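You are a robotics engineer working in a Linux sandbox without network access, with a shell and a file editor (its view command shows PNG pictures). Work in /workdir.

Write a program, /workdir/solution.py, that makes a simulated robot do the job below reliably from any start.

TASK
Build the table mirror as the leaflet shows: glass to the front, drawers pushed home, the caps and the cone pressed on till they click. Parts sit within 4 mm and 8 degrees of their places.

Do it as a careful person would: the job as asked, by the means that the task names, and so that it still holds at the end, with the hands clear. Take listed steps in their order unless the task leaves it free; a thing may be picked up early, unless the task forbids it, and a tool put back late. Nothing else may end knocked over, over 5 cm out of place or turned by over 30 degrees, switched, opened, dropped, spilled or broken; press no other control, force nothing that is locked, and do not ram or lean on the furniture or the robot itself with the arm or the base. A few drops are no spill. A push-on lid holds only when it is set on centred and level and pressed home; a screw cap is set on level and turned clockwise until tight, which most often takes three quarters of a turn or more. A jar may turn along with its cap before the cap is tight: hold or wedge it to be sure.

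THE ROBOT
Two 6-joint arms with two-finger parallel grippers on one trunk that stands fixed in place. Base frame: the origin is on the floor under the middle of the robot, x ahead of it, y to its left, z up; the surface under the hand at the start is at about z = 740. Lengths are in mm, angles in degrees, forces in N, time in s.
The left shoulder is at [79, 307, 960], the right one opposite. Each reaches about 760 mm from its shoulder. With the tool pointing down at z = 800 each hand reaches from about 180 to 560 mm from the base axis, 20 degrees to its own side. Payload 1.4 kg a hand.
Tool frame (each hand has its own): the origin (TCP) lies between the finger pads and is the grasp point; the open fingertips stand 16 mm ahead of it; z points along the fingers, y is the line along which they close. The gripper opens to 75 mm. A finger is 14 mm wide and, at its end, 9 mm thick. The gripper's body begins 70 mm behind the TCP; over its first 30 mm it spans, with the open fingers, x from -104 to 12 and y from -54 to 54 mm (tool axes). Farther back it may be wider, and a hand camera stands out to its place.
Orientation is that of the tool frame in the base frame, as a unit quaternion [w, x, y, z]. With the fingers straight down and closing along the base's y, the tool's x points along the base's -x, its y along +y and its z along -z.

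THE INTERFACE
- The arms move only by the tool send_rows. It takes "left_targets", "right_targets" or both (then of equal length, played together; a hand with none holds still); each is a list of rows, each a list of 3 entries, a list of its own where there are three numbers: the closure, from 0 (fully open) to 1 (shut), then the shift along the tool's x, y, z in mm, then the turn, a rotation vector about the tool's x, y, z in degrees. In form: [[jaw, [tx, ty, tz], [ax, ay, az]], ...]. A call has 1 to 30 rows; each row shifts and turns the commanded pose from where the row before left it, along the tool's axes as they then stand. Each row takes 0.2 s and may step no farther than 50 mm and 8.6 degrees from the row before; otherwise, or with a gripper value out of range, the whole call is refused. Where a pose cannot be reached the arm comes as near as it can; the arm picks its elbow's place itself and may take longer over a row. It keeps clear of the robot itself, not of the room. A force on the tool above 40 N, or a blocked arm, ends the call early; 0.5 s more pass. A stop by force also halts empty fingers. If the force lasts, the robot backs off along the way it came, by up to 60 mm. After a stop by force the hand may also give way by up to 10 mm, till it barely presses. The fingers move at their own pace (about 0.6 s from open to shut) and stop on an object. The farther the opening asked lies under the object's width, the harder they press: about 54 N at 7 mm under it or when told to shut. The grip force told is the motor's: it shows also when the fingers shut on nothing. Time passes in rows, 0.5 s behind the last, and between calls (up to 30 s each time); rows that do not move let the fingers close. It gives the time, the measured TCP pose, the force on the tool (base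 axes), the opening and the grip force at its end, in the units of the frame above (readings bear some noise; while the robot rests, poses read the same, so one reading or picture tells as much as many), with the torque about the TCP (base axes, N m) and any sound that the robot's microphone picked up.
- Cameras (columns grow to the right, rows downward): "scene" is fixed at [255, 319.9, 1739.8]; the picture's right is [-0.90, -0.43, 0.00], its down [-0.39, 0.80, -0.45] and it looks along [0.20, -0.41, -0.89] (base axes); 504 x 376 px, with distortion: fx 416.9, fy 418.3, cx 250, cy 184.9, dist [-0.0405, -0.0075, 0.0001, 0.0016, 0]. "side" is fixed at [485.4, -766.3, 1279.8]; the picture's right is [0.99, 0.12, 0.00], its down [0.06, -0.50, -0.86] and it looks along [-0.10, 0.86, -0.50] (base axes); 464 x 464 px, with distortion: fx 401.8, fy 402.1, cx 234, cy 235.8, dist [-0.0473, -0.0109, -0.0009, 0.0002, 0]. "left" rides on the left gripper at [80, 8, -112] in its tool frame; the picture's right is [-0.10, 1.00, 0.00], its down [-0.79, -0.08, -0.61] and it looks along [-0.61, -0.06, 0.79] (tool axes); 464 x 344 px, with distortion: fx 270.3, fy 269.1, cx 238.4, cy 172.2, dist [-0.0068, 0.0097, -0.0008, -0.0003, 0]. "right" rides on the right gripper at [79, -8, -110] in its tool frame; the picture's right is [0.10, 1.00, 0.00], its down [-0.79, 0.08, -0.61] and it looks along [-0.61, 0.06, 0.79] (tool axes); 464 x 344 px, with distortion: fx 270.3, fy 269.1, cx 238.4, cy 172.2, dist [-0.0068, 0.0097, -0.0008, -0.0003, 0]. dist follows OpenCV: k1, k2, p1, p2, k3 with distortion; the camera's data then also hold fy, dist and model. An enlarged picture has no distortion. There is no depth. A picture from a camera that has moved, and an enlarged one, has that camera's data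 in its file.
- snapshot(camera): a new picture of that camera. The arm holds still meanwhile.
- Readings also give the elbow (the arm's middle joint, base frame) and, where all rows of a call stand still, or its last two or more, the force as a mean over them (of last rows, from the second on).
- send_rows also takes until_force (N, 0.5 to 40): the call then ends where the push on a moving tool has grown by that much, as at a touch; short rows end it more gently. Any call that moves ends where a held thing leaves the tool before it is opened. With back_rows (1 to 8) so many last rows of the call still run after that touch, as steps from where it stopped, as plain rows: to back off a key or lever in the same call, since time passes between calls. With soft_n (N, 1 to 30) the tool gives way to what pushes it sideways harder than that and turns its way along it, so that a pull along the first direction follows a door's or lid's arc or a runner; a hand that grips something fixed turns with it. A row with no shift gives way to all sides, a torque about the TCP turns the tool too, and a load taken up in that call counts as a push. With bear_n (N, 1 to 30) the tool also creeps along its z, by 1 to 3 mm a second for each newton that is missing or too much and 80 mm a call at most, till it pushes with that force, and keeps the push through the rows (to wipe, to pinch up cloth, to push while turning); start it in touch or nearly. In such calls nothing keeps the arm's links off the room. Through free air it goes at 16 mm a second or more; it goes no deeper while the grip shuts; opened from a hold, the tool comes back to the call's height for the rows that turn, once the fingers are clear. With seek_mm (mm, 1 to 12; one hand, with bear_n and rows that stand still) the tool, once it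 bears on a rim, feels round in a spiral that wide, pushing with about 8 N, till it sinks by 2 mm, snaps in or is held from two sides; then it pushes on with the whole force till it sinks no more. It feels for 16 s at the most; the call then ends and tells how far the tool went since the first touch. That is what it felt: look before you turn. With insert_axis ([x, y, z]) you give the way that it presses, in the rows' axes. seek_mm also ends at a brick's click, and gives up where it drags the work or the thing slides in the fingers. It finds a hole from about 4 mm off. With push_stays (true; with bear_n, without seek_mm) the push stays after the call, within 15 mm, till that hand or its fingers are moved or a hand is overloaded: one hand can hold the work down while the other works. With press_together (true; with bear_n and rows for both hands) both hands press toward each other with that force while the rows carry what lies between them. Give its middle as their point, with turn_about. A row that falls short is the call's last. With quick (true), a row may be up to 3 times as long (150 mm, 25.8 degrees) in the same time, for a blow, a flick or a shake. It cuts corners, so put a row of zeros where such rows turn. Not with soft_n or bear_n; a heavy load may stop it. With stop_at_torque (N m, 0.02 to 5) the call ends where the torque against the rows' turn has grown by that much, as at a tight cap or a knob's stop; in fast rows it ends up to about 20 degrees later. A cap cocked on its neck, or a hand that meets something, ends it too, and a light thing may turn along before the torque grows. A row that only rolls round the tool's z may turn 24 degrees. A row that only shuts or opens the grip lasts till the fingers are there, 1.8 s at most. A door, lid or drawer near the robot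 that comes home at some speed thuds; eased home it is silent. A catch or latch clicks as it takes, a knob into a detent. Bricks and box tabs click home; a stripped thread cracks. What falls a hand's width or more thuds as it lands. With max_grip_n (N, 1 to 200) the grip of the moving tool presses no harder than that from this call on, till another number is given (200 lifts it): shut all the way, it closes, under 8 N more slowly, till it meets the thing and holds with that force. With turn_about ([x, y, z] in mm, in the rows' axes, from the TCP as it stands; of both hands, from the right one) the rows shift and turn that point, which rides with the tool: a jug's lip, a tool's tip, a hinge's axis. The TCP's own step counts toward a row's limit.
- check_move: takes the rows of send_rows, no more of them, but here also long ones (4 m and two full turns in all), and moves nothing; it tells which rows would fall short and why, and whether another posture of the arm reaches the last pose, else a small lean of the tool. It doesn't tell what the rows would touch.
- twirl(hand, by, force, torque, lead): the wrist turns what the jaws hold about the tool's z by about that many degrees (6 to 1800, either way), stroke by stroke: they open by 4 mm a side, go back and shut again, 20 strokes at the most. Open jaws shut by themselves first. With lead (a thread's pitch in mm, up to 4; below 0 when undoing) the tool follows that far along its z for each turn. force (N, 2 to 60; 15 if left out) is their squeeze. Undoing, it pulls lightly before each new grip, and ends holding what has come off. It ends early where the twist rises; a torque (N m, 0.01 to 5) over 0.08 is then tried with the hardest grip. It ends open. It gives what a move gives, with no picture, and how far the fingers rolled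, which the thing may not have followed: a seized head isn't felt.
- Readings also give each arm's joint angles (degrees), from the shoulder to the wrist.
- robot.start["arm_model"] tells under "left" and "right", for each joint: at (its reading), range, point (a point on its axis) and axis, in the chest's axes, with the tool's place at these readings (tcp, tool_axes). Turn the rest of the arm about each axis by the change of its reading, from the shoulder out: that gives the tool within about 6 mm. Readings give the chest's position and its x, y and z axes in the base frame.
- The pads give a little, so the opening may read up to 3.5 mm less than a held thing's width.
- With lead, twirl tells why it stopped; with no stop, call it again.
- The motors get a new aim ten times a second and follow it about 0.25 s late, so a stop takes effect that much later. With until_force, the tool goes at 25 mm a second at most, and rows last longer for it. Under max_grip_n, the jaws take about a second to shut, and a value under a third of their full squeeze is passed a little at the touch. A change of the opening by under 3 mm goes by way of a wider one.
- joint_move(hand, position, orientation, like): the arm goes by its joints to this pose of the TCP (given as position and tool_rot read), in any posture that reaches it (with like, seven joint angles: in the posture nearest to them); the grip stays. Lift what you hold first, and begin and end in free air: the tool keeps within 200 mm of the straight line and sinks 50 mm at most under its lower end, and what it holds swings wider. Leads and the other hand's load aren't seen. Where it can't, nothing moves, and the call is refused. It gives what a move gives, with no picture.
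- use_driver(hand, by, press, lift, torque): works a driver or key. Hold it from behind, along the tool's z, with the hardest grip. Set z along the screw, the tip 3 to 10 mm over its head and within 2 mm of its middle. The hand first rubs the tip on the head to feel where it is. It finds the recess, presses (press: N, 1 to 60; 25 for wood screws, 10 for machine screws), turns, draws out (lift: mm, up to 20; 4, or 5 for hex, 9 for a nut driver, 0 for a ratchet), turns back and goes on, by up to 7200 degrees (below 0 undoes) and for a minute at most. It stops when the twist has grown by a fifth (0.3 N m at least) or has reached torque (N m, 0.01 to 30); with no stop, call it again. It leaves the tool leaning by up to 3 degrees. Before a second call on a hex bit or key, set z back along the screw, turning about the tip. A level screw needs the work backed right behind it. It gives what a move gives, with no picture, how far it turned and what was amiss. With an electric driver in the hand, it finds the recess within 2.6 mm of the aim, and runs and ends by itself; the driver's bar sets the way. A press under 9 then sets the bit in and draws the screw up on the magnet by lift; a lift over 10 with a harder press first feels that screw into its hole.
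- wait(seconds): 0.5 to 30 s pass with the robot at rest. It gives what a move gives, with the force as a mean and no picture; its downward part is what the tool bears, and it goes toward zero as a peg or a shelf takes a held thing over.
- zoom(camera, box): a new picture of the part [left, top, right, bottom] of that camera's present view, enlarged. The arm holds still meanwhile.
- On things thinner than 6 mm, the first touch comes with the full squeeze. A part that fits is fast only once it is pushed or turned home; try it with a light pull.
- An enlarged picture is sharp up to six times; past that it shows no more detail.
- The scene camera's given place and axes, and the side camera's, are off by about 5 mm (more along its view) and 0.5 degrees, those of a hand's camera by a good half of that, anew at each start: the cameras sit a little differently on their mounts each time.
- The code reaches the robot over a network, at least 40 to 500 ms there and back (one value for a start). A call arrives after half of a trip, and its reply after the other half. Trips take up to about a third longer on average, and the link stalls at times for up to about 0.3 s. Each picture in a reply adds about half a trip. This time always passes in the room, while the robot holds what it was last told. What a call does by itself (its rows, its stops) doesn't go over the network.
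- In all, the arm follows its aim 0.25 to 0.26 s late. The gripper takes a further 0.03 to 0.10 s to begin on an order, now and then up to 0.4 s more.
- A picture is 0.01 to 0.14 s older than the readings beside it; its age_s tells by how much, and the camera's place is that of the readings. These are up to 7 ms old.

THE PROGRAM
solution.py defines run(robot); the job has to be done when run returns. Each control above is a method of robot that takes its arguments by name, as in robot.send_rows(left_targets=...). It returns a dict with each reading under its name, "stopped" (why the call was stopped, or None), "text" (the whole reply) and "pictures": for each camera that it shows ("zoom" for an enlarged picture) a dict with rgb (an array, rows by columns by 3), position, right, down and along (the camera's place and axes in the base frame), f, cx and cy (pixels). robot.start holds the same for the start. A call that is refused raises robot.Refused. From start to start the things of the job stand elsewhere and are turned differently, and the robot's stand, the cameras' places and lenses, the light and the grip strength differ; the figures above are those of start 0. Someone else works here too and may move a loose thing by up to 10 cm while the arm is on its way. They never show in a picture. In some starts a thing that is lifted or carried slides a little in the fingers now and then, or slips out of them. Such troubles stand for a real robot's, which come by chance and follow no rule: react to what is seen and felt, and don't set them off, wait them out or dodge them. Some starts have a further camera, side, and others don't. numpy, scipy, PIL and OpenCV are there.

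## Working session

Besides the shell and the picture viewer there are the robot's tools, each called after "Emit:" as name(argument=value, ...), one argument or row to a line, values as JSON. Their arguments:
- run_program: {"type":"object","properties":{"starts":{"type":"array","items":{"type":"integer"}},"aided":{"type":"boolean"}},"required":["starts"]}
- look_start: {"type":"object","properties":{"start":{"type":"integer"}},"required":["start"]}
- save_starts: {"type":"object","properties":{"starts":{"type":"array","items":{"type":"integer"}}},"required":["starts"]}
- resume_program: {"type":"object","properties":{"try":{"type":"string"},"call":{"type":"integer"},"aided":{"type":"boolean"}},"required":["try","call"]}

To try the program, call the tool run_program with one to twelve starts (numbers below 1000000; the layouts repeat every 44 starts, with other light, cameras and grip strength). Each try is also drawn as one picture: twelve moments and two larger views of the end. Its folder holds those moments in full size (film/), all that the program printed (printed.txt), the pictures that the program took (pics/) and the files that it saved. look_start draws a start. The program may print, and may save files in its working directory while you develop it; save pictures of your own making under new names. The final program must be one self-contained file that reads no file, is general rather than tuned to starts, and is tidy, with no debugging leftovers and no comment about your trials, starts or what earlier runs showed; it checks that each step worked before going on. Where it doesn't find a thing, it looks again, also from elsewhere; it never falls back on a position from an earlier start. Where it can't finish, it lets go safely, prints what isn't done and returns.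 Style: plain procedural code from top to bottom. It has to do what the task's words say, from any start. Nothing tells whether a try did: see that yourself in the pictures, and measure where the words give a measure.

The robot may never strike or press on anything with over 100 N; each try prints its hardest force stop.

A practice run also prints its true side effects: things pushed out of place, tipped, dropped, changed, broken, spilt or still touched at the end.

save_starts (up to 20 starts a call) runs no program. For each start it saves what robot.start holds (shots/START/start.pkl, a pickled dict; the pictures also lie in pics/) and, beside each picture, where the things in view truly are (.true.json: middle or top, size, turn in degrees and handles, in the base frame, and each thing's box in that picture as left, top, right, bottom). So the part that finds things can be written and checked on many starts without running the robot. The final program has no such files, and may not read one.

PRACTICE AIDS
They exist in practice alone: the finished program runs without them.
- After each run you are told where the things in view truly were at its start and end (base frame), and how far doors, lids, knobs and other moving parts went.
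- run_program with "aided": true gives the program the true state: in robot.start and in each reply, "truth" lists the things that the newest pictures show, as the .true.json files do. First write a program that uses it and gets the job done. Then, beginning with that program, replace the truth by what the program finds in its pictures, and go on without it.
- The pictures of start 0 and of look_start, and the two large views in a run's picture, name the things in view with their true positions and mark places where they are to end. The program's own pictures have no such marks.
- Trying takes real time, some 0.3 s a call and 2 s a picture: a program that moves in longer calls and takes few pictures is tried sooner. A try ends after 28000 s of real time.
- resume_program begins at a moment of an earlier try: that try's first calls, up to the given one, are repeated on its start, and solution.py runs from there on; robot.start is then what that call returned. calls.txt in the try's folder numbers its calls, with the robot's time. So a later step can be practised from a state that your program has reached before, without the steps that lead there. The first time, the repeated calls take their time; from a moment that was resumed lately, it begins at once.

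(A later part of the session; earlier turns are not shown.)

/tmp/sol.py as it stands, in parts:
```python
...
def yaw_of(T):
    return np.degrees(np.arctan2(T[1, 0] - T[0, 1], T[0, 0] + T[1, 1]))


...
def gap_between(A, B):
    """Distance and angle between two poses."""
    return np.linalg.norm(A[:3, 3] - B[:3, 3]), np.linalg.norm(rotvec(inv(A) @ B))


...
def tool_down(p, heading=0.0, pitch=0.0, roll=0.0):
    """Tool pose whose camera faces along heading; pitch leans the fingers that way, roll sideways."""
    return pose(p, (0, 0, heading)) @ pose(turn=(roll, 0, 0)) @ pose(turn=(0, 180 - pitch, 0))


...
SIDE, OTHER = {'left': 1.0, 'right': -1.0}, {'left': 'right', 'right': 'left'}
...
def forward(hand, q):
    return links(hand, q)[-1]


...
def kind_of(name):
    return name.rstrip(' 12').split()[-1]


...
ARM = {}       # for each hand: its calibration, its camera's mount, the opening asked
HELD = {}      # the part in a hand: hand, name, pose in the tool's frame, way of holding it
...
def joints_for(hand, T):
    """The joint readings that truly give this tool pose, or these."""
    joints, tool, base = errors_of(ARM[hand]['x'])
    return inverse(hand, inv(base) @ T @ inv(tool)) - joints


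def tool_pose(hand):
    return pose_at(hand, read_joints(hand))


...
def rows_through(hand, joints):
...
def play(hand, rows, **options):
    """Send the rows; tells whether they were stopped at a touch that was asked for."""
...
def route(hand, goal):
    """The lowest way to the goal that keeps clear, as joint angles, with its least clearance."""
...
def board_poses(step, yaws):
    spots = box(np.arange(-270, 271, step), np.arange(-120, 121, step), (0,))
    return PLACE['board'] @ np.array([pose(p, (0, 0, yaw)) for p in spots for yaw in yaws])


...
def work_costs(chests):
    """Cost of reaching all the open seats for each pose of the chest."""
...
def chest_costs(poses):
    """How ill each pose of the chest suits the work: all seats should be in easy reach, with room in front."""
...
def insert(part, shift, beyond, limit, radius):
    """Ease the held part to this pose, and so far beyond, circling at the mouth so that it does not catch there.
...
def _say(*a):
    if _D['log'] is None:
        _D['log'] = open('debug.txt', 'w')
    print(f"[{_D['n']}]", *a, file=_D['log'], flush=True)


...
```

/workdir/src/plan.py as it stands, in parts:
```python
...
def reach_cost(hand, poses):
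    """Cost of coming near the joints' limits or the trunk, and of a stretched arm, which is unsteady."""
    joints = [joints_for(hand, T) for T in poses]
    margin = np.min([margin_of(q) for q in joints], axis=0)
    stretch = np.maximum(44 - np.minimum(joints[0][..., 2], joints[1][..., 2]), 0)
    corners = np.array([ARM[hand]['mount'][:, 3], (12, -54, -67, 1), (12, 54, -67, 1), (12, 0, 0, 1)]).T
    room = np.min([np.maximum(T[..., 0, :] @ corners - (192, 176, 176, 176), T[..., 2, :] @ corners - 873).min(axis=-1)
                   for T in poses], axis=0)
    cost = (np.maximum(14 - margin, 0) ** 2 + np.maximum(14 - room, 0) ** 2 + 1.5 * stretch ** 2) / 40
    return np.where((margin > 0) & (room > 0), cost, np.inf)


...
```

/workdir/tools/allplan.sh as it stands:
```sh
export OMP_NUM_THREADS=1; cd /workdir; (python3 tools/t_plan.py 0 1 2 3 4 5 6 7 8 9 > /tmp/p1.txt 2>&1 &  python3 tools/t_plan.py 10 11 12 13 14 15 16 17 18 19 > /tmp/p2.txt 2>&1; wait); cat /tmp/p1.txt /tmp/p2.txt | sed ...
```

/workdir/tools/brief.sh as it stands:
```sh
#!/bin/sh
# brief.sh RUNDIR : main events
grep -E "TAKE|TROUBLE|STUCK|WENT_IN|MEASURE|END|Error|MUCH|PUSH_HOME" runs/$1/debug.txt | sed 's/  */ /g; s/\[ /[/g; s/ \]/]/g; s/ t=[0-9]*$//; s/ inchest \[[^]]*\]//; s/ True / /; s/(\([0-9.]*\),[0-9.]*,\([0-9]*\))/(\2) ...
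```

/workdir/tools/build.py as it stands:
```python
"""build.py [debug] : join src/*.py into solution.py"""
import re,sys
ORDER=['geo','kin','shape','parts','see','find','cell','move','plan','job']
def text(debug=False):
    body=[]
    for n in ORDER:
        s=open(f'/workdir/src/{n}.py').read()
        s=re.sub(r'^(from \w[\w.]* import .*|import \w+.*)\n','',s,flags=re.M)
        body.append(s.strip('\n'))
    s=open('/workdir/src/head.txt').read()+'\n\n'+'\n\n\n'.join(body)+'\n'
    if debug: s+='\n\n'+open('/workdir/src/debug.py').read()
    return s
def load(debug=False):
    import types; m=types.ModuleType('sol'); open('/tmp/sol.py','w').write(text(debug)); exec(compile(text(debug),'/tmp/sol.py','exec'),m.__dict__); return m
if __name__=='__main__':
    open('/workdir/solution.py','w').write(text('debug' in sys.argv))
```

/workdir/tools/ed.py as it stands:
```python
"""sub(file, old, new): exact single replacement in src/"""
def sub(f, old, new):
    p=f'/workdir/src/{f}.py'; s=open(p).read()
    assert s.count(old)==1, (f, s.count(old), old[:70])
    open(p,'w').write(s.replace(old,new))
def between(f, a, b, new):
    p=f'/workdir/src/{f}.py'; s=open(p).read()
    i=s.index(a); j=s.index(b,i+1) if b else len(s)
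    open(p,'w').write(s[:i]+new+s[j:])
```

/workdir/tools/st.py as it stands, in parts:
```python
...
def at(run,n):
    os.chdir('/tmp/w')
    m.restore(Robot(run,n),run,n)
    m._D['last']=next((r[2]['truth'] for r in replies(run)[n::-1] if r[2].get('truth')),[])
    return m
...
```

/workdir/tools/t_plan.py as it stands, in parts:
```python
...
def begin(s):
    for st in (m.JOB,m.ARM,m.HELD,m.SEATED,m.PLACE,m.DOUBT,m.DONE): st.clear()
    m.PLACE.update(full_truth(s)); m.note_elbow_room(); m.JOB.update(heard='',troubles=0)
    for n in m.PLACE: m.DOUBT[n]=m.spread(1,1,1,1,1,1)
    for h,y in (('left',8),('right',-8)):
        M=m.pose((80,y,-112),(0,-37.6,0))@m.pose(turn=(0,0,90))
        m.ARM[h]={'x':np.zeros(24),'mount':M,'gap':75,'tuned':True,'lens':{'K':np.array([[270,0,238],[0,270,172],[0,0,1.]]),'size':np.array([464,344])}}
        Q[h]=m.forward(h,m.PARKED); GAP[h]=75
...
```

```bash
cd /workdir && python3 - <<'EOF'
import sys; sys.path.insert(0,'tools')
from ed import *
sub('plan','''    corners = np.array([ARM[hand]['mount'][:, 3], (12, -54, -67, 1), (12, 54, -67, 1), (12, 0, 0, 1)]).T
    room = np.min([np.maximum(T[..., 0, :] @ corners - (192, 176, 176, 176), T[..., 2, :] @ corners - 873).min(axis=-1)
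                   for T in poses], axis=0)
''','''    corners = np.array([ARM[hand]['mount'][:, 3], (11, -58, -62, 1), (11, 58, -62, 1), (12, 0, 0, 1)]).T
    by_trunk = tool_down((250, 60 * SIDE[hand], 790), 0, 10)
    misread = max(((by_trunk - forward(hand, joints_for(hand, by_trunk))) @ corners)[0].mean() - 3, 0)
    room = np.min([np.maximum(T[..., 0, :] @ corners - misread - (190, 176, 176, 176), T[..., 2, :] @ corners - 873).min(axis=-1)
                   for T in poses], axis=0)
''')
EOF
cat > /tmp/a.py <<'EOF'
import sys; sys.path.insert(0,'/workdir/tools')
from st import *
import time
m=at('031_start60',33); t=time.time()
poses=m.board_poses(12, range(-60, 61, 10)); c=m.chest_costs(poses)
for i in np.argsort(c)[:8]: print(poses[i][:2,3], round(m.yaw_of(poses[i])), round(c[i],1), m.work_costs(poses[i:i+1]))
print(time.time()-t)
EOF
OMP_NUM_THREADS=1 timeout 300 python3 /tmp/a.py; sed -i "s/m.JOB.update(heard='',troubles=0)/m.JOB.update(heard='',troubles=0,casts={})/" tools/t_plan.py; timeout 550 sh tools/allplan.sh
```

```text
[411.9  24.5] -77 22.3 [22.2]
[400.4  11.9] -87 23.0 [21.]
[387.9  23.4] -107 23.3 [21.2]
[399.9  23.9] -107 23.4 [21.2]
[400.4  11.9] -97 23.4 [21.]
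[399.9  23.9] -87 23.6 [21.6]
[387.4  35.4] -107 23.6 [21.4]
[399.3  35.9] -87 23.6 [21.6]
6.299036026000977
0 dish:Lp12c2 > ches:Rp12c5 >@(448,-86,-129) purp:Lp30c1 /l[.3,.4] gree:Lp30c0 /r[-.6,.2] pink:Lp30c2 /r[-.6,.2] cone:Rp12c0 dish:Lp22c0 post:Rp24c0 post:Rp24c0 mirr:Rp15l5c2 cap :Rp37c1 cap :Rp22c0 OK 23s n436
1 dish:Lp22c3 > ches:Lp12c7 >@(462,91,-95) pink:Lp24c3 /r[-.5,.4] gree:Lp18c5 /r[-.5,.4] purp:Lp15c1 > purp:Lp24c2 /r[-.0,.3] cone:Lp12c0 dish:Lp12c0 post:Lp24c0 post:Rp24c0 mirr:Rp45l0c1 cap :Lp22c0 cap :Lp22c0 OK 23s n455
2 ches:Rp12c6 >@(480,9,-93) pink:Lp30c0 /r[-.3,.2] gree:Lp30c1 /r[-.5,.4] purp:Lp30c0 /r[-.0,.3] cone:Rp12c0 dish:Lp44c2 post:Rp48c1 post:Rp24c0 mirr:Rp45l5c1 cap :Rp22c0 cap :Lp30c1 OK 16s n409
3 dish:Lp12c2 > ches:Lp24c13 >@(463,2,-92) pink:Lp24c0 /r[-.3,.4] gree:Lp15c2 > gree:Lp30c1 /r[-.6,.2] purp:Lp15c0 > purp:Rp24c1 /l[.6,.2] cone:Rp12c0 dish:Lp12c0 post:Lp36c1 post:Rp24c0 mirr:Rp45l0c0 cap :Rp22c0 cap :Lp22c0 OK 19s n473
4 purp:Lp24c2 /l[.3,.4] pink:Lp30c0 /l[-.3,.4] gree:Lp24c1 /l[-.3,.4] cone:Rp12c0 dish:Lp30c1 post:Lp36c1 post:Rp24c0 mirr:Rp30l0c0 cap :Rp12c0 cap :Lp22c1 OK 25s n386
5 dish:Lp12c2 > ches:Lp12c11 >@(469,45,-91) pink:Lp30c2 /r[-.3,.4] gree:Lp15c2 > gree:Lp30c1 /r[-.6,.2] purp:Lp15c0 > purp:Rp30c0 /l[.3,.4] cone:Rp12c0 dish:Lp12c0 post:Lp24c0 post:Rp24c0 mirr:Rp45l0c0 cap :Rp30c1 cap :Lp22c0 OK 13s n475
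6 dish:Lp12c2 > ches:Lp12c3 >@(484,42,-94) pink:Lp24c1 /r[-.5,.4] purp:Lp30c2 /r[-.0,.3] gree:Lp30c1 /r[-.5,.4] cone:Rp12c0 dish:Lp12c0 post:Lp36c1 post:Rp24c0 mirr:Rp45l0c1 cap :Rp30c1 cap :Lp30c1 OK 10s n431
7 ches:Lp24c6 >@(477,48,-90) pink:Lp30c0 /r[-.3,.4] gree:Lp18c4 /r[-.6,.2] purp:Lp18c3 /r[-.3,.4] cone:Rp12c0 dish:Lp12c0 post:Lp36c1 post:Rp24c0 mirr:Rp56l0c1 cap :Rp30c1 cap :Lp22c0 OK 11s n409
8 ches:Rp12c5 >@(485,-62,-89) purp:Rp24c1 /l[.5,.4] gree:Lp24c1 /r[-.3,.2] pink:Lp15c0 > pink:Lp30c0 /r[-.3,.2] cone:Rp12c0 dish:Lp37c1 post:Rp36c1 post:Rp24c0 mirr:Rp-30l5c1 cap :Rp22c1 cap :Rp30c1 OK 11s n434
9 ches:Lp12c11 >@(485,-1,-91) pink:Lp15c2 > pink:Lp30c0 /r[-.3,.4] gree:Lp18c4 /r[-.6,.2] purp:Lp18c3 /r[-.0,.3] cone:Rp12c0 dish:Lp12c0 post:Lp48c1 post:Rp24c0 mirr:Rp45l0c1 cap :Rp22c1 cap :Lp30c1 OK 11s n430
10 dish:Lp12c3 > ches:Lp36c12 >@(473,54,-90) purp:Lp30c0 /r[-.0,.3] gree:Lp15c1 > gree:Lp24c1 /r[-.6,.2] pink:Lp30c3 /r[-.6,.2] cone:Rp12c0 dish:Lp12c0 post:Lp48c1 post:Rp24c0 mirr:Rp45l5c2 cap :Rp30c1 cap :Lp22c0 OK 23s n453
11 ches:Lp12c9 >@(502,16,28) ches:Lp12c8 >@(471,-19,-92) pink:Lp30c0 /r[-.3,.2] gree:Lp30c1 /r[-.3,.4] purp:Lp30c0 /r[-.0,.3] cone:Rp12c0 dish:Rp37c2 post:Rp36c1 post:Rp24c0 mirr:Rp45l12c5 cap :Rp44c1 cap :Rp37c1 OK 21s n431
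12 ches:Rp12c10 >@(463,-96,-90) pink:Lp24c0 /r[-.3,.2] gree:Lp24c2 /r[-.3,.2] purp:Rp24c1 /l[.5,.4] cone:Rp12c0 dish:Lp30c1 post:Rp24c0 post:Rp24c0 mirr:Rp30l15c8 cap :Rp44c1 cap :Rp22c0 OK 19s n420
13 dish:Lp12c1 > ches:Rp12c18 >@(458,39,-92) pink:Lp15c3 > pink:Rp24c2 /l[.3,.2] gree:Lp15c2 > gree:Lp24c2 /r[-.6,.2] purp:Lp15c1 > purp:Lp18c2 /r[-.3,.4] cone:Rp12c0 dish:Lp12c0 post:Lp24c0 post:Rp24c0 mirr:Rp45l0c0 cap :Rp22c0 cap :Lp22c0 OK 22s n498
14 ches:Rp24c12 >@(464,-62,-89) purp:Lp24c1 /r[-.0,.3] gree:Lp24c0 /r[-.3,.2] pink:Lp15c2 > pink:Lp24c1 /r[-.3,.2] cone:Rp12c0 dish:Lp37c1 post:Rp24c0 post:Rp24c0 mirr:Rp30l9c4 cap :Rp37c1 cap :Rp30c1 OK 15s n436
15 ches:Lp24c5 >@(496,86,-89) pink:Lp30c0 /r[-.3,.4] purp:Lp24c2 /r[-.3,.4] gree:Lp24c1 /r[-.5,.4] cone:Lp22c1 dish:Lp12c0 post:Lp24c1 post:Rp36c1 mirr:Rp56l0c1 cap :Lp30c1 cap :Lp22c1 OK 13s n408
16 dish:Rp22c3 > ches:Rp12c22 >@(397,39,-90) purp:Lp-12c8 > purp:Rp12c7 /l[.3,.0] gree:Lp-12c7 > gree:Rp12c7 /l[.3,.0] pink:Lp15c7 > pink:Lp12c7 /r[-.3,.0] cone:Rp-5c9 dish:Lp12c0 post:Lp24c0 post:Rp24c0 mirr:Rp30l0c0 cap :Rp-12c1 cap :Lp-12c1 [Trouble: the left hand has no free way] OK 23s n507
17 dish:Rp12c6 > ches:Lp24c5 >@(440,-60,-130) pink:Lp30c0 /r[-.6,.2] purp:Lp30c3 /r[-.3,.2] gree:Lp30c0 /r[-.6,.2] cone:Rp12c0 dish:Rp12c2 post:Rp24c0 post:Rp24c0 mirr:Rp30l5c1 cap :Rp44c1 cap :Rp30c1 OK 23s n438
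18 ches:Rp12c5 >@(443,-100,-129) purp:Lp24c1 /l[.3,.4] gree:Lp30c0 /r[-.6,.2] pink:Lp30c4 /r[-.6,.2] cone:Rp12c0 dish:Rp37c3 post:Rp24c0 post:Rp24c0 mirr:Rp15l5c1 cap :Rp44c1 cap :Rp22c0 OK 15s n412
19 ches:Rp12c17 >@(469,28,-90) pink:Lp30c2 > pink:Rp30c0 /l[.0,.3] purp:Lp15c1 > purp:Lp30c0 /r[-.3,.4] gree:Lp15c0 > gree:Lp30c0 /r[-.6,.2] cone:Rp12c0 dish:Lp12c0 post:Lp36c1 post:Rp24c0 mirr:Rp45l0c0 cap :Rp22c1 cap :Lp22c0 OK 12s n475
```

```bash
cd /workdir && for f in runs/0{21,22,25,26,27,31}_start*/debug.txt; do grep -B3 "has left the fingers" $f | grep -v "^--" | sed "s|^|$(echo $f | cut -d/ -f2) |" | sed 's/  */ /g' | cut -c1-190; done | grep -E "TROUBLE|stopped|APPROACH|TAKE|PUT_DOWN" | head -50
```

```text
022_start10 [122] l 17 d[ -63.8 -234.3 55.7] p[373.3 172.9 866.1] F[ 2. -0.8 -0.8] gap 16.5 {'stopped': 'stopped in row 9 (left hand): the held thing left the tool; the commanded pose is now
022_start10 [122] TROUBLE the purple drawer has left the fingers
022_start3 [190] TROUBLE the purple drawer has left the fingers
022_start6 [172] l 14 d[ -27.6 -239.4 50.7] p[336.9 127.2 844.6] F[-0.3 0.1 0.1] gap 12.6 {'stopped': 'stopped in row 8 (left hand): the held thing left the tool; the commanded pose is now t
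022_start6 [172] TROUBLE the purple drawer has left the fingers
025_start10 [133] PUT_DOWN t=218
025_start10 [133] APPROACH t=218
025_start10 [134] l 23 d[ -0.7 -98.2 52.6] p[408.8 297.2 803.1] F[-1.7 0.8 -0.1] gap 16.5 {'stopped': 'stopped in row 10 (left hand): the held thing left the tool; the commanded pose is now 
025_start10 [134] TROUBLE the green drawer has left the fingers
025_start10 [309] APPROACH t=505
025_start10 [310] l 24 d[-107.9 -100.8 99.3] p[498.3 202.2 886.4] F[-3.9 0.9 -0.8] gap 0.0 {'stopped': 'stopped in row 11 (left hand): the held thing left the tool; the commanded pose is now
025_start10 [310] TROUBLE the dish has left the fingers
025_start10 [467] APPROACH t=780
025_start10 [468] r 17 d[ 83.4 72. 199. ] p[458.7 -32.1 996.3] F[1. 0.1 0.9] gap 0.1 {'stopped': 'stopped in row 16 (right hand): the held thing left the tool; the commanded pose is now the 
025_start10 [468] TROUBLE the cap 1 has left the fingers
025_start11 [181] APPROACH t=322
025_start11 [182] l 16 d[-179.9 -174.4 43.1] p[331.4 69.8 860.2] F[-0.4 1.2 -0.1] gap 16.5 {'stopped': 'stopped in row 15 (left hand): the held thing left the tool; the commanded pose is now
025_start11 [182] TROUBLE the green drawer has left the fingers
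026_start14 [41] PUT_DOWN t=81
026_start14 [41] APPROACH t=81
026_start14 [42] r 30 d[-10.7 72.9 104.9] p[416.5 -86.9 940.8] F[-1.4 0. -1. ] gap 0.1 {'stopped': 'stopped in row 8 (right hand): the held thing left the tool; the commanded pose is now the
026_start14 [42] TROUBLE the chest has left the fingers
027_start19 [269] APPROACH t=683
027_start19 [270] r 27 d[ 8.8 231.2 100.2] p[ 330.3 -206.2 908.5] F[0.7 0.2 0.6] gap 0.0 {'stopped': 'stopped in row 11 (right hand): the held thing left the tool; the commanded pose is now 
027_start19 [270] TROUBLE the cone has left the fingers
031_start61 [72] PUT_DOWN t=156
031_start61 [72] APPROACH t=156
031_start61 [73] l 9 d[-44.5 -85.2 60.5] p[522. 54. 899.1] F[ 0.3 -0.7 -0.6] gap 0.3 {'stopped': 'stopped in row 8 (left hand): the held thing left the tool; the commanded pose is now the me
031_start61 [73] TROUBLE the chest has left the fingers
```

```bash
cd /workdir && cat > hook.py <<'EOF'
MOST_TROUBLES = 5
import os as _o
_start = int(_o.getcwd().split('start')[-1])
_drop = {88: {'post': [0.5]}, 89: {'post': [0.85, 0.4]}, 90: {'mirror': [0.5]}, 92: {'cone': [0.6], 'dish': [0.7], 'cap': [0.5]},
         94: {'post': [0.3], 'mirror': [0.9]}}.get(_start, {})
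_travel0 = travel
def travel(hand, goal):
    kind = kind_of(HELD['name']) if HELD.get('hand') == hand else None
    if _drop.get(kind) and gap_between(tool_pose(hand), goal)[0] > 90:
        joints, room = route(hand, goal)
        rows = rows_through(hand, joints)
        rows = rows[:max(1, int(len(rows) * _drop[kind].pop(0)))]
        ARM[hand]['way out'] = None
        _say('DROPPING', kind)
        play(hand, rows + [[0.3, [0, 0, 0], [0, 0, 0]]] * 3 + [[1.0, [0, 0, 0], [0, 0, 0]]] * 5)
    _travel0(hand, goal)
EOF
python3 tools/build.py debug; mkdir -p v/src_032; cp src/*.py v/src_032
```

```text
(no output)
```

Emit:
run_program(
  starts=[60,104,148,88,89,90,92,94],
  aided=true,
)

```text
start 60: the program ran to its end; ended at 710 s after 330 calls; force stops 0; side effects: none; picture: runs/032_start60/film.png
truly, at the start (base frame, mm): cream drawer chest middle [307.0, 34.0, 785.0], turned 1.0 degrees; green mini drawer middle [242.0, 265.0, 765.0], turned -90.0 degrees; pink mini drawer middle [389.0, 264.0, 765.0], turned -90.0 degrees; purple mini drawer middle [237.0, 162.0, 765.0], turned 19.0 degrees; gold mirror post middle [322.0, -156.0, 805.0], turned -90.0 degrees; gold mirror post middle [322.0, -236.0, 805.0], turned -90.0 degrees; round pink mirror middle [412.0, -196.0, 812.0], turned -90.0 degrees; blue earring dish middle [462.0, -41.0, 756.0], turned -94.0 degrees; white post cap middle [223.0, -130.0, 759.0], turned -90.0 degrees; white post cap middle [222.0, -190.0, 759.0], turned -90.0 degrees; yellow ring cone middle [222.0, -250.0, 773.0], turned -90.0 degrees; wooden parts stand middle [367.0, -196.0, 781.0], turned -90.0 degrees; green felt board middle [313.0, 9.0, 744.0], turned -90.0 degrees; table mirror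 leaflet middle [633.0, 14.0, 873.0], turned -82.0 degrees; folded lilac t-shirt middle [369.0, -484.0, 769.0], turned -89.0 degrees; folded lilac t-shirt middle [386.0, -479.0, 749.0], turned -91.0 degrees
truly, at the end (base frame, mm): cream drawer chest middle [388.0, 14.0, 785.0], turned -98.0 degrees; green mini drawer middle [391.0, 79.0, 777.0], turned -98.0 degrees; pink mini drawer middle [380.0, 15.0, 777.0], turned -98.0 degrees; purple mini drawer middle [370.0, -47.0, 777.0], turned -98.0 degrees; gold mirror post middle [322.0, -156.0, 805.0], turned -90.0 degrees; gold mirror post middle [322.0, -236.0, 805.0], turned -90.0 degrees; round pink mirror middle [412.0, -196.0, 812.0], turned -90.0 degrees; blue earring dish middle [462.0, -41.0, 756.0], turned -94.0 degrees; white post cap middle [223.0, -130.0, 759.0], turned -90.0 degrees; white post cap middle [222.0, -190.0, 759.0], turned -90.0 degrees; yellow ring cone middle [359.0, -32.0, 825.0], turned -68.0 degrees; folded lilac t-shirt middle [369.0, -484.0, 769.0], turned -89.0 degrees; folded lilac t-shirt middle [386.0, -479.0, 749.0], turned -91.0 degrees; wooden parts stand middle [367.0, -196.0, 781.0], turned -90.0 degrees; white washing basket middle [425.0, 490.0, 785.0], turned -180.0 degrees; lilac t-shirt middle [447.0, 498.0, 788.0]
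Trouble: the green drawer faces the other way
Trouble: the dish cannot be put by
Trouble: the dish cannot be put by
Trouble: the dish cannot be put by
Trouble: the dish cannot be put by
Trouble: the dish cannot be put by
Not done: mirror, post 1, post 2, dish, cap 1, cap 2

start 104: the program ran to its end; ended at 1022 s after 681 calls; force stops 0; side effects: none; picture: runs/032_start104/film.png
truly, at the start (base frame, mm): cream drawer chest middle [307.0, 34.0, 785.0], turned 1.0 degrees; green mini drawer middle [242.0, 265.0, 765.0], turned -90.0 degrees; pink mini drawer middle [389.0, 264.0, 765.0], turned -90.0 degrees; purple mini drawer middle [237.0, 162.0, 765.0], turned 19.0 degrees; gold mirror post middle [322.0, -156.0, 805.0], turned -90.0 degrees; gold mirror post middle [322.0, -236.0, 805.0], turned -90.0 degrees; round pink mirror middle [412.0, -196.0, 812.0], turned -90.0 degrees; blue earring dish middle [462.0, -41.0, 756.0], turned -94.0 degrees; white post cap middle [223.0, -130.0, 759.0], turned -90.0 degrees; white post cap middle [222.0, -190.0, 759.0], turned -90.0 degrees; yellow ring cone middle [222.0, -250.0, 773.0], turned -90.0 degrees; wooden parts stand middle [367.0, -196.0, 781.0], turned -90.0 degrees; green felt board middle [313.0, 9.0, 744.0], turned -90.0 degrees; table mirror leaflet middle [633.0, 14.0, 873.0], turned -82.0 degrees; folded lilac t-shirt middle [369.0, -484.0, 769.0], turned -89.0 degrees; folded lilac t-shirt middle [386.0, -479.0, 749.0], turned -91.0 degrees
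truly, at the end (base frame, mm): cream drawer chest middle [403.0, 15.0, 785.0], turned -89.0 degrees; green mini drawer middle [395.0, 79.0, 777.0], turned -89.0 degrees; pink mini drawer middle [395.0, 15.0, 777.0], turned -88.0 degrees; purple mini drawer middle [397.0, -49.0, 777.0], turned -89.0 degrees; gold mirror post middle [428.0, 89.0, 854.0], turned -89.0 degrees; gold mirror post middle [430.0, -59.0, 853.0], turned -89.0 degrees; round pink mirror middle [429.0, 14.0, 885.0], turned -89.0 degrees; blue earring dish middle [383.0, 54.0, 808.0], turned 145.0 degrees; white post cap middle [430.0, -59.0, 910.0], turned -165.0 degrees; white post cap middle [428.0, 88.0, 910.0], turned -45.0 degrees; yellow ring cone middle [382.0, -35.0, 825.0], turned 16.0 degrees; folded lilac t-shirt middle [369.0, -484.0, 769.0], turned -89.0 degrees; folded lilac t-shirt middle [386.0, -479.0, 749.0], turned -91.0 degrees; wooden parts stand middle [367.0, -195.0, 781.0], turned -90.0 degrees; white washing basket middle [425.0, 490.0, 785.0], turned -180.0 degrees; lilac t-shirt middle [447.0, 498.0, 788.0]
Trouble: the cone does not go into its seat
Trouble: the left hand has no free way
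The mirror is built.

start 148: the program ran to its end; ended at 978 s after 515 calls; force stops 0; side effects: none; picture: runs/032_start148/film.png
truly, at the start (base frame, mm): cream drawer chest middle [307.0, 34.0, 785.0], turned 1.0 degrees; green mini drawer middle [242.0, 265.0, 765.0], turned -90.0 degrees; pink mini drawer middle [389.0, 264.0, 765.0], turned -90.0 degrees; purple mini drawer middle [237.0, 162.0, 765.0], turned 19.0 degrees; gold mirror post middle [322.0, -156.0, 805.0], turned -90.0 degrees; gold mirror post middle [322.0, -236.0, 805.0], turned -90.0 degrees; round pink mirror middle [412.0, -196.0, 812.0], turned -90.0 degrees; blue earring dish middle [462.0, -41.0, 756.0], turned -94.0 degrees; white post cap middle [223.0, -130.0, 759.0], turned -90.0 degrees; white post cap middle [222.0, -190.0, 759.0], turned -90.0 degrees; yellow ring cone middle [222.0, -250.0, 773.0], turned -90.0 degrees; wooden parts stand middle [367.0, -196.0, 781.0], turned -90.0 degrees; green felt board middle [313.0, 9.0, 744.0], turned -90.0 degrees; table mirror leaflet middle [633.0, 14.0, 873.0], turned -82.0 degrees; folded lilac t-shirt middle [369.0, -484.0, 769.0], turned -89.0 degrees; folded lilac t-shirt middle [386.0, -479.0, 749.0], turned -91.0 degrees
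truly, at the end (base frame, mm): cream drawer chest middle [397.0, 16.0, 785.0], turned -90.0 degrees; green mini drawer middle [389.0, 81.0, 777.0], turned -89.0 degrees; pink mini drawer middle [390.0, 17.0, 777.0], turned -90.0 degrees; purple mini drawer middle [390.0, -47.0, 777.0], turned -90.0 degrees; gold mirror post middle [423.0, 89.0, 854.0], turned -89.0 degrees; gold mirror post middle [424.0, -58.0, 853.0], turned -90.0 degrees; round pink mirror middle [423.0, 15.0, 885.0], turned -90.0 degrees; blue earring dish middle [377.0, 55.0, 808.0], turned 101.0 degrees; white post cap middle [424.0, -58.0, 910.0], turned -179.0 degrees; white post cap middle [423.0, 88.0, 910.0], turned -45.0 degrees; yellow ring cone middle [375.0, -34.0, 825.0], turned -59.0 degrees; folded lilac t-shirt middle [369.0, -484.0, 769.0], turned -89.0 degrees; folded lilac t-shirt middle [386.0, -479.0, 749.0], turned -91.0 degrees; wooden parts stand middle [367.0, -196.0, 781.0], turned -90.0 degrees; white washing basket middle [425.0, 490.0, 785.0], turned -180.0 degrees; lilac t-shirt middle [447.0, 498.0, 788.0]
Trouble: the left hand has no free way
The mirror is built.

start 88: the program ran to its end; ended at 856 s after 520 calls; force stops 0; side effects: none; picture: runs/032_start88/film.png
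truly, at the start (base frame, mm): cream drawer chest middle [517.0, -57.0, 785.0], turned -89.0 degrees; green mini drawer middle [396.0, 186.0, 765.0], turned -89.0 degrees; pink mini drawer middle [543.0, 189.0, 765.0], turned -89.0 degrees; purple mini drawer middle [397.0, 96.0, 765.0], turned -89.0 degrees; gold mirror post middle [485.0, -232.0, 805.0], turned -89.0 degrees; gold mirror post middle [486.0, -312.0, 805.0], turned -89.0 degrees; round pink mirror middle [576.0, -271.0, 812.0], turned -89.0 degrees; blue earring dish middle [373.0, -65.0, 756.0], turned 11.0 degrees; white post cap middle [369.0, -204.0, 759.0], turned -6.0 degrees; white post cap middle [386.0, -269.0, 759.0], turned -89.0 degrees; yellow ring cone middle [387.0, -329.0, 773.0], turned -89.0 degrees; white washing basket middle [575.0, 390.0, 785.0], turned 180.0 degrees; lilac t-shirt middle [598.0, 398.0, 788.0]; folded lilac t-shirt middle [519.0, -584.0, 769.0], turned -89.0 degrees; folded lilac t-shirt middle [536.0, -579.0, 749.0], turned -91.0 degrees
truly, at the end (base frame, mm): cream drawer chest middle [453.0, -95.0, 785.0], turned -129.0 degrees; green mini drawer middle [488.0, -42.0, 777.0], turned -129.0 degrees; pink mini drawer middle [448.0, -90.0, 777.0], turned -129.0 degrees; purple mini drawer middle [407.0, -141.0, 777.0], turned -128.0 degrees; gold mirror post middle [427.0, -169.0, 853.0], turned -129.0 degrees; gold mirror post middle [520.0, -54.0, 853.0], turned -128.0 degrees; round pink mirror middle [473.0, -112.0, 885.0], turned -129.0 degrees; blue earring dish middle [464.0, -52.0, 808.0], turned -43.0 degrees; white post cap middle [427.0, -169.0, 910.0], turned -15.0 degrees; white post cap middle [520.0, -54.0, 910.0], turned -69.0 degrees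; yellow ring cone middle [405.0, -120.0, 825.0], turned 157.0 degrees
truly, parts that move: pink gift box right front ear turns from 90 (shut) to 0 (open) degrees: -0 at the start, -0 to -0 on the way, -0 at the end; pink gift box right side turns from 90 (shut) to 0 (open) degrees: -0 at the start, -0 to -0 on the way, -0 at the end; pink gift box right back ear turns from 90 (shut) to 0 (open) degrees: 0 at the start, 0 to 0 on the way, 0 at the end
Trouble: the post 1 has left the fingers
Trouble: not well seated: green drawer
The mirror is built.

start 89: the program ran to its end; ended at 639 s after 395 calls; force stops 0; side effects: none; picture: runs/032_start89/film.png
truly, at the start (base frame, mm): cream drawer chest middle [373.0, 108.0, 785.0], turned 170.0 degrees; green mini drawer middle [340.0, 339.0, 765.0], turned -95.0 degrees; pink mini drawer middle [487.0, 326.0, 765.0], turned -95.0 degrees; purple mini drawer middle [332.0, 249.0, 765.0], turned -95.0 degrees; gold mirror post middle [384.0, -87.0, 805.0], turned -95.0 degrees; gold mirror post middle [377.0, -166.0, 805.0], turned -95.0 degrees; round pink mirror middle [470.0, -135.0, 812.0], turned -95.0 degrees; blue earring dish middle [382.0, 3.0, 756.0], turned -83.0 degrees; white post cap middle [274.0, -45.0, 759.0], turned -37.0 degrees; white post cap middle [281.0, -112.0, 759.0], turned -95.0 degrees; yellow ring cone middle [265.0, -155.0, 773.0], turned 9.0 degrees; folded lilac t-shirt middle [419.0, -434.0, 769.0], turned -89.0 degrees; green felt board middle [389.0, 79.0, 744.0], turned -95.0 degrees; folded lilac t-shirt middle [436.0, -429.0, 749.0], turned -91.0 degrees; wooden parts stand middle [425.0, -131.0, 781.0], turned -95.0 degrees
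truly, at the end (base frame, mm): cream drawer chest middle [462.0, 91.0, 785.0], turned -95.0 degrees; green mini drawer middle [460.0, 155.0, 777.0], turned -94.0 degrees; pink mini drawer middle [456.0, 92.0, 777.0], turned -95.0 degrees; purple mini drawer middle [449.0, 27.0, 777.0], turned -94.0 degrees; gold mirror post middle [384.0, -87.0, 805.0], turned -95.0 degrees; gold mirror post middle [491.0, 114.0, 853.0], turned -95.0 degrees; round pink mirror middle [470.0, -135.0, 812.0], turned -95.0 degrees; blue earring dish middle [447.0, 131.0, 808.0], turned -134.0 degrees; white post cap middle [274.0, -45.0, 759.0], turned -37.0 degrees; white post cap middle [281.0, -113.0, 759.0], turned -95.0 degrees; yellow ring cone middle [436.0, 43.0, 825.0], turned 94.0 degrees; folded lilac t-shirt middle [419.0, -434.0, 769.0], turned -89.0 degrees; folded lilac t-shirt middle [436.0, -429.0, 749.0], turned -91.0 degrees; wooden parts stand middle [425.0, -131.0, 781.0], turned -95.0 degrees; white washing basket middle [475.0, 540.0, 785.0], turned -180.0 degrees; green felt board middle [389.0, 79.0, 744.0], turned -95.0 degrees
Trouble: the post 1 has left the fingers
Trouble: the post 1 is not where it seemed to be
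Trouble: the post 1 is not where it seemed to be
Trouble: the post 1 is not where it seemed to be
Trouble: the post 1 is not where it seemed to be
Not done: mirror, post 1, post 2, cap 1, cap 2

start 90: the program ran to its end; ended at 858 s after 504 calls; force stops 0; side effects: none; picture: runs/032_start90/film.png
truly, at the start (base frame, mm): cream drawer chest middle [433.0, 42.0, 785.0], turned 171.0 degrees; green mini drawer middle [422.0, 273.0, 765.0], turned -93.0 degrees; pink mini drawer middle [569.0, 265.0, 765.0], turned -93.0 degrees; purple mini drawer middle [417.0, 184.0, 765.0], turned -93.0 degrees; gold mirror post middle [480.0, -151.0, 805.0], turned -93.0 degrees; gold mirror post middle [475.0, -231.0, 805.0], turned -93.0 degrees; round pink mirror middle [568.0, -196.0, 812.0], turned -93.0 degrees; blue earring dish middle [701.0, 305.0, 748.0], turned -9.0 degrees; white post cap middle [363.0, -130.0, 759.0], turned 160.0 degrees; white post cap middle [378.0, -180.0, 759.0], turned -93.0 degrees; yellow ring cone middle [375.0, -240.0, 773.0], turned -93.0 degrees; white washing basket middle [575.0, 490.0, 785.0], turned 180.0 degrees; folded lilac t-shirt middle [519.0, -484.0, 769.0], turned -89.0 degrees; lilac t-shirt middle [598.0, 498.0, 788.0]; folded lilac t-shirt middle [536.0, -479.0, 749.0], turned -91.0 degrees
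truly, at the end (base frame, mm): cream drawer chest middle [470.0, 13.0, 785.0], turned -93.0 degrees; green mini drawer middle [466.0, 78.0, 777.0], turned -93.0 degrees; pink mini drawer middle [463.0, 14.0, 777.0], turned -93.0 degrees; purple mini drawer middle [459.0, -51.0, 777.0], turned -93.0 degrees; gold mirror post middle [492.0, -62.0, 853.0], turned -93.0 degrees; gold mirror post middle [500.0, 85.0, 853.0], turned -93.0 degrees; round pink mirror middle [495.0, 12.0, 885.0], turned -93.0 degrees; blue earring dish middle [454.0, 54.0, 808.0], turned -27.0 degrees; white post cap middle [492.0, -62.0, 910.0], turned 173.0 degrees; white post cap middle [500.0, 85.0, 910.0], turned -82.0 degrees; yellow ring cone middle [445.0, -36.0, 825.0], turned -157.0 degrees; folded lilac t-shirt middle [519.0, -484.0, 769.0], turned -89.0 degrees
Trouble: the mirror has left the fingers
The mirror is built.

start 92: the program ran to its end; ended at 1173 s after 581 calls; force stops 0; side effects: none; picture: runs/032_start92/film.png
truly, at the start (base frame, mm): cream drawer chest middle [440.0, 40.0, 785.0], turned -146.0 degrees; green mini drawer middle [351.0, 297.0, 765.0], turned -90.0 degrees; pink mini drawer middle [498.0, 298.0, 765.0], turned -90.0 degrees; purple mini drawer middle [352.0, 207.0, 765.0], turned -90.0 degrees; gold mirror post middle [436.0, -122.0, 805.0], turned -90.0 degrees; gold mirror post middle [437.0, -202.0, 805.0], turned -90.0 degrees; round pink mirror middle [527.0, -161.0, 812.0], turned -90.0 degrees; blue earring dish middle [584.0, 226.0, 753.0], turned -10.0 degrees; white post cap middle [336.0, -98.0, 759.0], turned -90.0 degrees; white post cap middle [336.0, -139.0, 759.0], turned -172.0 degrees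; yellow ring cone middle [355.0, -218.0, 773.0], turned -93.0 degrees; green felt board middle [425.0, 43.0, 744.0], turned -90.0 degrees; folded lilac t-shirt middle [469.0, -484.0, 769.0], turned -89.0 degrees; folded lilac t-shirt middle [486.0, -479.0, 749.0], turned -91.0 degrees; wooden parts stand middle [482.0, -162.0, 781.0], turned -90.0 degrees
truly, at the end (base frame, mm): cream drawer chest middle [440.0, 40.0, 785.0], turned -146.0 degrees; green mini drawer middle [489.0, 82.0, 777.0], turned -145.0 degrees; pink mini drawer middle [437.0, 46.0, 777.0], turned -146.0 degrees; purple mini drawer middle [383.0, 10.0, 777.0], turned -147.0 degrees; gold mirror post middle [516.0, 60.0, 853.0], turned 34.0 degrees; gold mirror post middle [394.0, -23.0, 853.0], turned -146.0 degrees; round pink mirror middle [456.0, 19.0, 885.0], turned -146.0 degrees; blue earring dish middle [463.0, 79.0, 808.0], turned 175.0 degrees; white post cap middle [394.0, -23.0, 910.0], turned -125.0 degrees; white post cap middle [516.0, 60.0, 910.0], turned -79.0 degrees; yellow ring cone middle [387.0, 30.0, 825.0], turned -131.0 degrees; folded lilac t-shirt middle [469.0, -484.0, 769.0], turned -89.0 degrees; folded lilac t-shirt middle [486.0, -479.0, 749.0], turned -91.0 degrees
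Trouble: the pink drawer is not seen where it was
Trouble: the cone has left the fingers
Trouble: the dish has left the fingers
Trouble: the cap 2 has left the fingers
The mirror is built.

start 94: the program ran to its end; ended at 709 s after 425 calls; force stops 0; side effects: none; picture: runs/032_start94/film.png
truly, at the start (base frame, mm): cream drawer chest middle [453.0, 69.0, 785.0], turned -31.0 degrees; green mini drawer middle [381.0, 299.0, 765.0], turned -94.0 degrees; pink mini drawer middle [549.0, 290.0, 765.0], turned -9.0 degrees; purple mini drawer middle [374.0, 209.0, 765.0], turned -94.0 degrees; gold mirror post middle [433.0, -126.0, 805.0], turned -94.0 degrees; gold mirror post middle [428.0, -206.0, 805.0], turned -94.0 degrees; round pink mirror middle [520.0, -172.0, 812.0], turned -94.0 degrees; blue earring dish middle [278.0, 15.0, 755.0], turned 154.0 degrees; white post cap middle [335.0, -94.0, 759.0], turned -94.0 degrees; white post cap middle [331.0, -154.0, 759.0], turned -94.0 degrees; yellow ring cone middle [327.0, -214.0, 773.0], turned -94.0 degrees; green felt board middle [435.0, 39.0, 744.0], turned -94.0 degrees; folded lilac t-shirt middle [469.0, -484.0, 769.0], turned -89.0 degrees; folded lilac t-shirt middle [486.0, -479.0, 749.0], turned -91.0 degrees; wooden parts stand middle [476.0, -169.0, 781.0], turned -94.0 degrees
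truly, at the end (base frame, mm): cream drawer chest middle [500.0, 38.0, 785.0], turned -94.0 degrees; green mini drawer middle [497.0, 103.0, 777.0], turned -94.0 degrees; pink mini drawer middle [492.0, 39.0, 777.0], turned -95.0 degrees; purple mini drawer middle [489.0, -25.0, 777.0], turned -94.0 degrees; gold mirror post middle [425.0, -117.0, 823.0], turned -94.0 degrees; gold mirror post middle [428.0, -206.0, 805.0], turned -94.0 degrees; round pink mirror middle [520.0, -172.0, 812.0], turned -94.0 degrees; blue earring dish middle [484.0, 79.0, 808.0], turned -65.0 degrees; white post cap middle [335.0, -94.0, 759.0], turned -94.0 degrees; white post cap middle [331.0, -154.0, 759.0], turned -94.0 degrees; yellow ring cone middle [475.0, -11.0, 825.0], turned -158.0 degrees; folded lilac t-shirt middle [469.0, -484.0, 769.0], turned -89.0 degrees; folded lilac t-shirt middle [486.0, -479.0, 749.0], turned -91.0 degrees
Trouble: the dish lies too far out for this grip
Trouble: not well seated: dish
Trouble: the post 2 has left the fingers
Trouble: the post 2 is not where it seemed to be
Trouble: the post 2 is not where it seemed to be
Trouble: the post 2 is not where it seemed to be
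Trouble: the post 2 is not where it seemed to be
Not done: mirror, post 1, post 2, cap 1, cap 2
```

```bash
cd /workdir; for s in 89 94 90 88; do echo == $s; grep -A70 "DROPPING" runs/032_start$s/debug.txt | grep -E "DROPP|SEEK|STOCK|TROUBLE|TAKE|EXAMINE|WENT|STUCK" | sed 's/  */ /g' | cut -c1-260 | head -14; done; echo; sh tools/brief.sh 032_start60 | tail -22
```

```text
== 89
[320] DROPPING post
[322] TROUBLE the post 1 has left the fingers
[330] SEEK post 1 1 0.45(0.52,0.80,20) 0.30(0.33,0.87,36) 0.37(0.39,0.92,36) 0.43(0.45,0.93,24) 0.45(0.49,0.89,22) 0.35(0.37,0.94,22) 0.33(0.33,0.97,24) 0.45(0.48,0.91,30) 0.54(0.60,0.86,30) 0.60(0.62,0.96,15) 0.53(0.57,0.90,32) 0.52(0.54,0.94,13) 0.50(0.51,0.
[330] STOCK missing [] chest est [462.9 87.4 785. ] y-95.1 t0.0 true [462.0, 91.0, 785.0] y-95.0 t0
[330] EXAMINE post 1 t=490
[337] SEEK post 1 2 0.00(0.00,0.00,0) 0.00(0.00,0.00,0) 0.00(0.00,0.00,0) 0.00(0.00,0.00,0) 0.00(0.00,0.00,0) 0.00(0.00,0.00,0) 0.00(0.00,0.00,0) 0.00(0.00,0.00,0) 0.00(0.00,0.00,0) 0.03(0.09,0.00,15) 0.00(0.00,0.00,0) 0.00(0.00,0.00,0) 0.00(0.00,0.00,0) 0.00(
[337] TROUBLE the post 1 is not where it seemed to be
[345] SEEK post 1 1 0.55(0.61,0.85,18) 0.31(0.34,0.87,36) 0.36(0.38,0.91,36) 0.44(0.46,0.93,25) 0.45(0.48,0.91,22) 0.35(0.36,0.94,22) 0.24(0.24,0.97,21) 0.44(0.47,0.91,30) 0.56(0.63,0.84,28) 0.56(0.58,0.95,13) 0.55(0.60,0.90,33) 0.55(0.58,0.92,17) 0.51(0.54,0.
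[345] STOCK missing [] chest est [463. 87.5 785. ] y-95.1 t0.0 true [462.0, 91.0, 785.0] y-95.0 t0
[345] EXAMINE post 1 t=512
[352] SEEK post 1 2 0.00(0.00,0.00,0) 0.00(0.00,0.00,0) 0.00(0.00,0.00,0) 0.00(0.00,0.00,0) 0.00(0.00,0.00,0) 0.00(0.00,0.00,0) 0.00(0.00,0.00,0) 0.00(0.00,0.00,0) 0.00(0.00,0.00,0) 0.00(0.00,0.00,0) 0.00(0.00,0.00,0) 0.00(0.00,0.00,0) 0.00(0.00,0.00,0) 0.00(0
[352] TROUBLE the post 1 is not where it seemed to be
[360] SEEK post 1 1 0.45(0.52,0.80,20) 0.30(0.33,0.87,36) 0.36(0.39,0.91,36) 0.43(0.45,0.93,24) 0.45(0.49,0.87,26) 0.35(0.37,0.94,22) 0.33(0.34,0.97,28) 0.44(0.47,0.91,30) 0.56(0.62,0.86,30) 0.57(0.59,0.97,13) 0.51(0.56,0.88,33) 0.46(0.48,0.95,11) 0.49(0.52,0.
[360] STOCK missing [] chest est [463. 87.5 785. ] y-95.1 t0.0 true [462.0, 91.0, 785.0] y-95.0 t0
== 94
[344] DROPPING post
[345] TROUBLE the post 2 has left the fingers
[355] SEEK post 2 1 0.24(0.35,0.56,29) 0.50(0.86,0.40,41) 0.44(0.58,0.66,77) 0.47(0.79,0.41,44) 0.45(0.77,0.41,34) 0.36(0.63,0.40,32) 0.37(0.55,0.52,74) 0.51(0.86,0.41,44) 0.50(0.84,0.43,38) 0.22(0.31,0.60,81) 0.26(0.38,0.54,63) 0.19(0.24,0.69,14) 0.39(0.52,0.
[355] STOCK missing [] chest est [501.9 37.1 785. ] y-93.7 t0.0 true [500.0, 38.0, 785.0] y-94.0 t0
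[355] EXAMINE post 2 t=535
[361] SEEK post 2 2 0.18(0.47,0.11,309) 0.10(0.22,0.21,310) 0.17(0.45,0.12,276) 0.14(0.31,0.21,314) 0.13(0.31,0.20,327) 0.11(0.24,0.23,314) 0.13(0.30,0.19,314) 0.15(0.38,0.13,319) 0.13(0.30,0.20,326) 0.11(0.23,0.23,320) 0.09(0.17,0.34,127) 0.16(0.42,0.13,322) 
[361] TROUBLE the post 2 is not where it seemed to be
[370] SEEK post 2 1 0.24(0.37,0.51,20) 0.48(0.84,0.40,28) 0.43(0.56,0.67,77) 0.44(0.77,0.39,31) 0.41(0.71,0.40,33) 0.37(0.63,0.40,32) 0.37(0.56,0.52,74) 0.50(0.86,0.41,44) 0.50(0.84,0.42,38) 0.28(0.37,0.65,79) 0.26(0.39,0.53,63) 0.19(0.24,0.70,14) 0.37(0.49,0.
[370] STOCK missing [] chest est [501.9 37.1 785. ] y-93.7 t0.0 true [500.0, 38.0, 785.0] y-94.0 t0
[370] EXAMINE post 2 t=556
[376] SEEK post 2 2 0.01(0.02,0.22,238) 0.02(0.04,0.19,208) 0.01(0.02,0.24,233) 0.03(0.07,0.18,226) 0.03(0.06,0.19,232) 0.02(0.04,0.19,233) 0.01(0.03,0.17,218) 0.01(0.03,0.19,210) 0.01(0.02,0.21,262) 0.03(0.07,0.12,275) 0.02(0.04,0.22,217) 0.03(0.07,0.18,238) 
[376] TROUBLE the post 2 is not where it seemed to be
[385] SEEK post 2 1 0.26(0.38,0.56,28) 0.50(0.86,0.40,41) 0.45(0.58,0.67,77) 0.48(0.82,0.42,44) 0.45(0.77,0.40,34) 0.37(0.64,0.41,32) 0.27(0.36,0.62,75) 0.50(0.86,0.40,44) 0.50(0.84,0.43,40) 0.21(0.28,0.60,80) 0.17(0.21,0.70,14) 0.38(0.50,0.65,66) 0.29(0.43,0.
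[385] STOCK missing [] chest est [501.9 37.1 785. ] y-93.7 t0.0 true [500.0, 38.0, 785.0] y-94.0 t0
== 90
[373] DROPPING mirror
[374] TROUBLE the mirror has left the fingers
[381] SEEK mirror 1 0.72(0.80,0.86,114) 0.64(0.73,0.84,107) 0.44(0.83,0.32,97) 0.42(0.80,0.32,84) 0.16(0.44,0.09,14) 0.23(0.53,0.19,14) 0.23(0.45,0.30,20) 0.13(0.32,0.14,30) 0.27(0.54,0.28,12) 0.10(0.34,0.00,19) 0.14(0.48,0.00,24) 0.21(0.41,0.28,20) 0.35(0.69,
[381] STOCK missing [] chest est [471.3 3.9 785. ] y-93.1 t0.0 true [470.0, 13.0, 785.0] y-93.0 t0
[381] EXAMINE mirror t=601
[387] SEEK mirror 2 0.49(0.57,0.81,427) 0.50(0.58,0.81,426) 0.44(0.51,0.82,424) 0.27(0.58,0.23,336) 0.27(0.59,0.23,340) 0.14(0.24,0.37,285) 0.12(0.17,0.53,272) 0.12(0.19,0.51,260) 0.14(0.23,0.40,335) 0.14(0.22,0.49,254) 0.43(0.51,0.78,428) 0.08(0.19,0.19,176) 
[387] TAKE mirror right pitch 45 w 9.8 cost 0.8 t=614
[413] WENT_IN mirror []
== 88
[288] DROPPING post
[289] TROUBLE the post 1 has left the fingers
[297] SEEK post 1 1 0.72(0.78,0.88,34) 0.73(0.79,0.91,34) 0.42(0.45,0.91,36) 0.41(0.44,0.91,38) 0.40(0.44,0.85,40) 0.34(0.37,0.88,46) 0.64(0.70,0.90,25) 0.58(0.64,0.88,26) 0.54(0.60,0.87,34) 0.30(0.37,0.74,39) 0.44(0.51,0.80,42) 0.44(0.51,0.82,42) 0.31(0.36,0.
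[297] STOCK missing [] chest est [454.2 -96.2 785. ] y-129.1 t0.0 true [453.0, -95.0, 785.0] y-129.0 t0
[297] EXAMINE post 1 t=447
[303] SEEK post 1 2 0.79(0.81,0.97,236) 0.79(0.81,0.97,236) 0.22(0.23,0.99,142) 0.24(0.24,1.00,97) 0.24(0.24,1.00,97) 0.45(0.46,0.96,246) 0.77(0.78,0.98,238) 0.54(0.55,0.97,250) 0.77(0.78,0.97,242) 0.22(0.22,1.00,148) 0.22(0.22,0.99,122) 0.20(0.20,0.98,140) 0.
[303] TAKE post 2 right pitch 24 w 13.8 cost 0.7 t=459
[332] WENT_IN post 2 []

[131] TAKE green left pitch -12 w 58 cost 6.9
[150] TAKE green right pitch 12 w 58 cost 6.6
[178] WENT_IN green []
[183] MEASURE green 0.77(519) off [-0.1 -47.3 1.2] r[0.5 0.1 0.2] err [0.1 0.5 1.3] ttilt 0
[183] PUSH_HOME green
[195] MEASURE green 0.74(53) off [-0.2 0.5 0.] r[0. -0. -0.1] err [0.7 -0.3 0.1] ttilt 0
[195] TAKE pink left pitch 15 w 58 cost 6.6
[214] TAKE pink right pitch 12 w 58 cost 7.4
[243] WENT_IN pink []
[248] MEASURE pink 0.81(536) off [0.9 -49.3 0.4] r[6.5 0.1 0.1] err [-0.2 -0.1 1.5] ttilt 6
[248] PUSH_HOME pink
[260] chest moved MUCH [2.9 -2.9 0. 0. 0. 1.5]
[260] MEASURE pink 0.69(57) off [0.4 -0.9 -0.] r[0. -0. 0.4] err [0.2 -0.3 0.1] ttilt 0
[260] TAKE cone right pitch -5 w 23.8 cost 7.2
[284] WENT_IN cone ['snap']
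[289] MEASURE cone 0.55(155) off [0.2 -0.1 0.3] r[0. 0.3 60.] err [0.5 0.1 0.2] ttilt 0
[289] TROUBLE the dish cannot be put by
[300] TROUBLE the dish cannot be put by
[306] TROUBLE the dish cannot be put by
[312] TROUBLE the dish cannot be put by
[318] TROUBLE the dish cannot be put by
[330] END t=639 cpu=121
```

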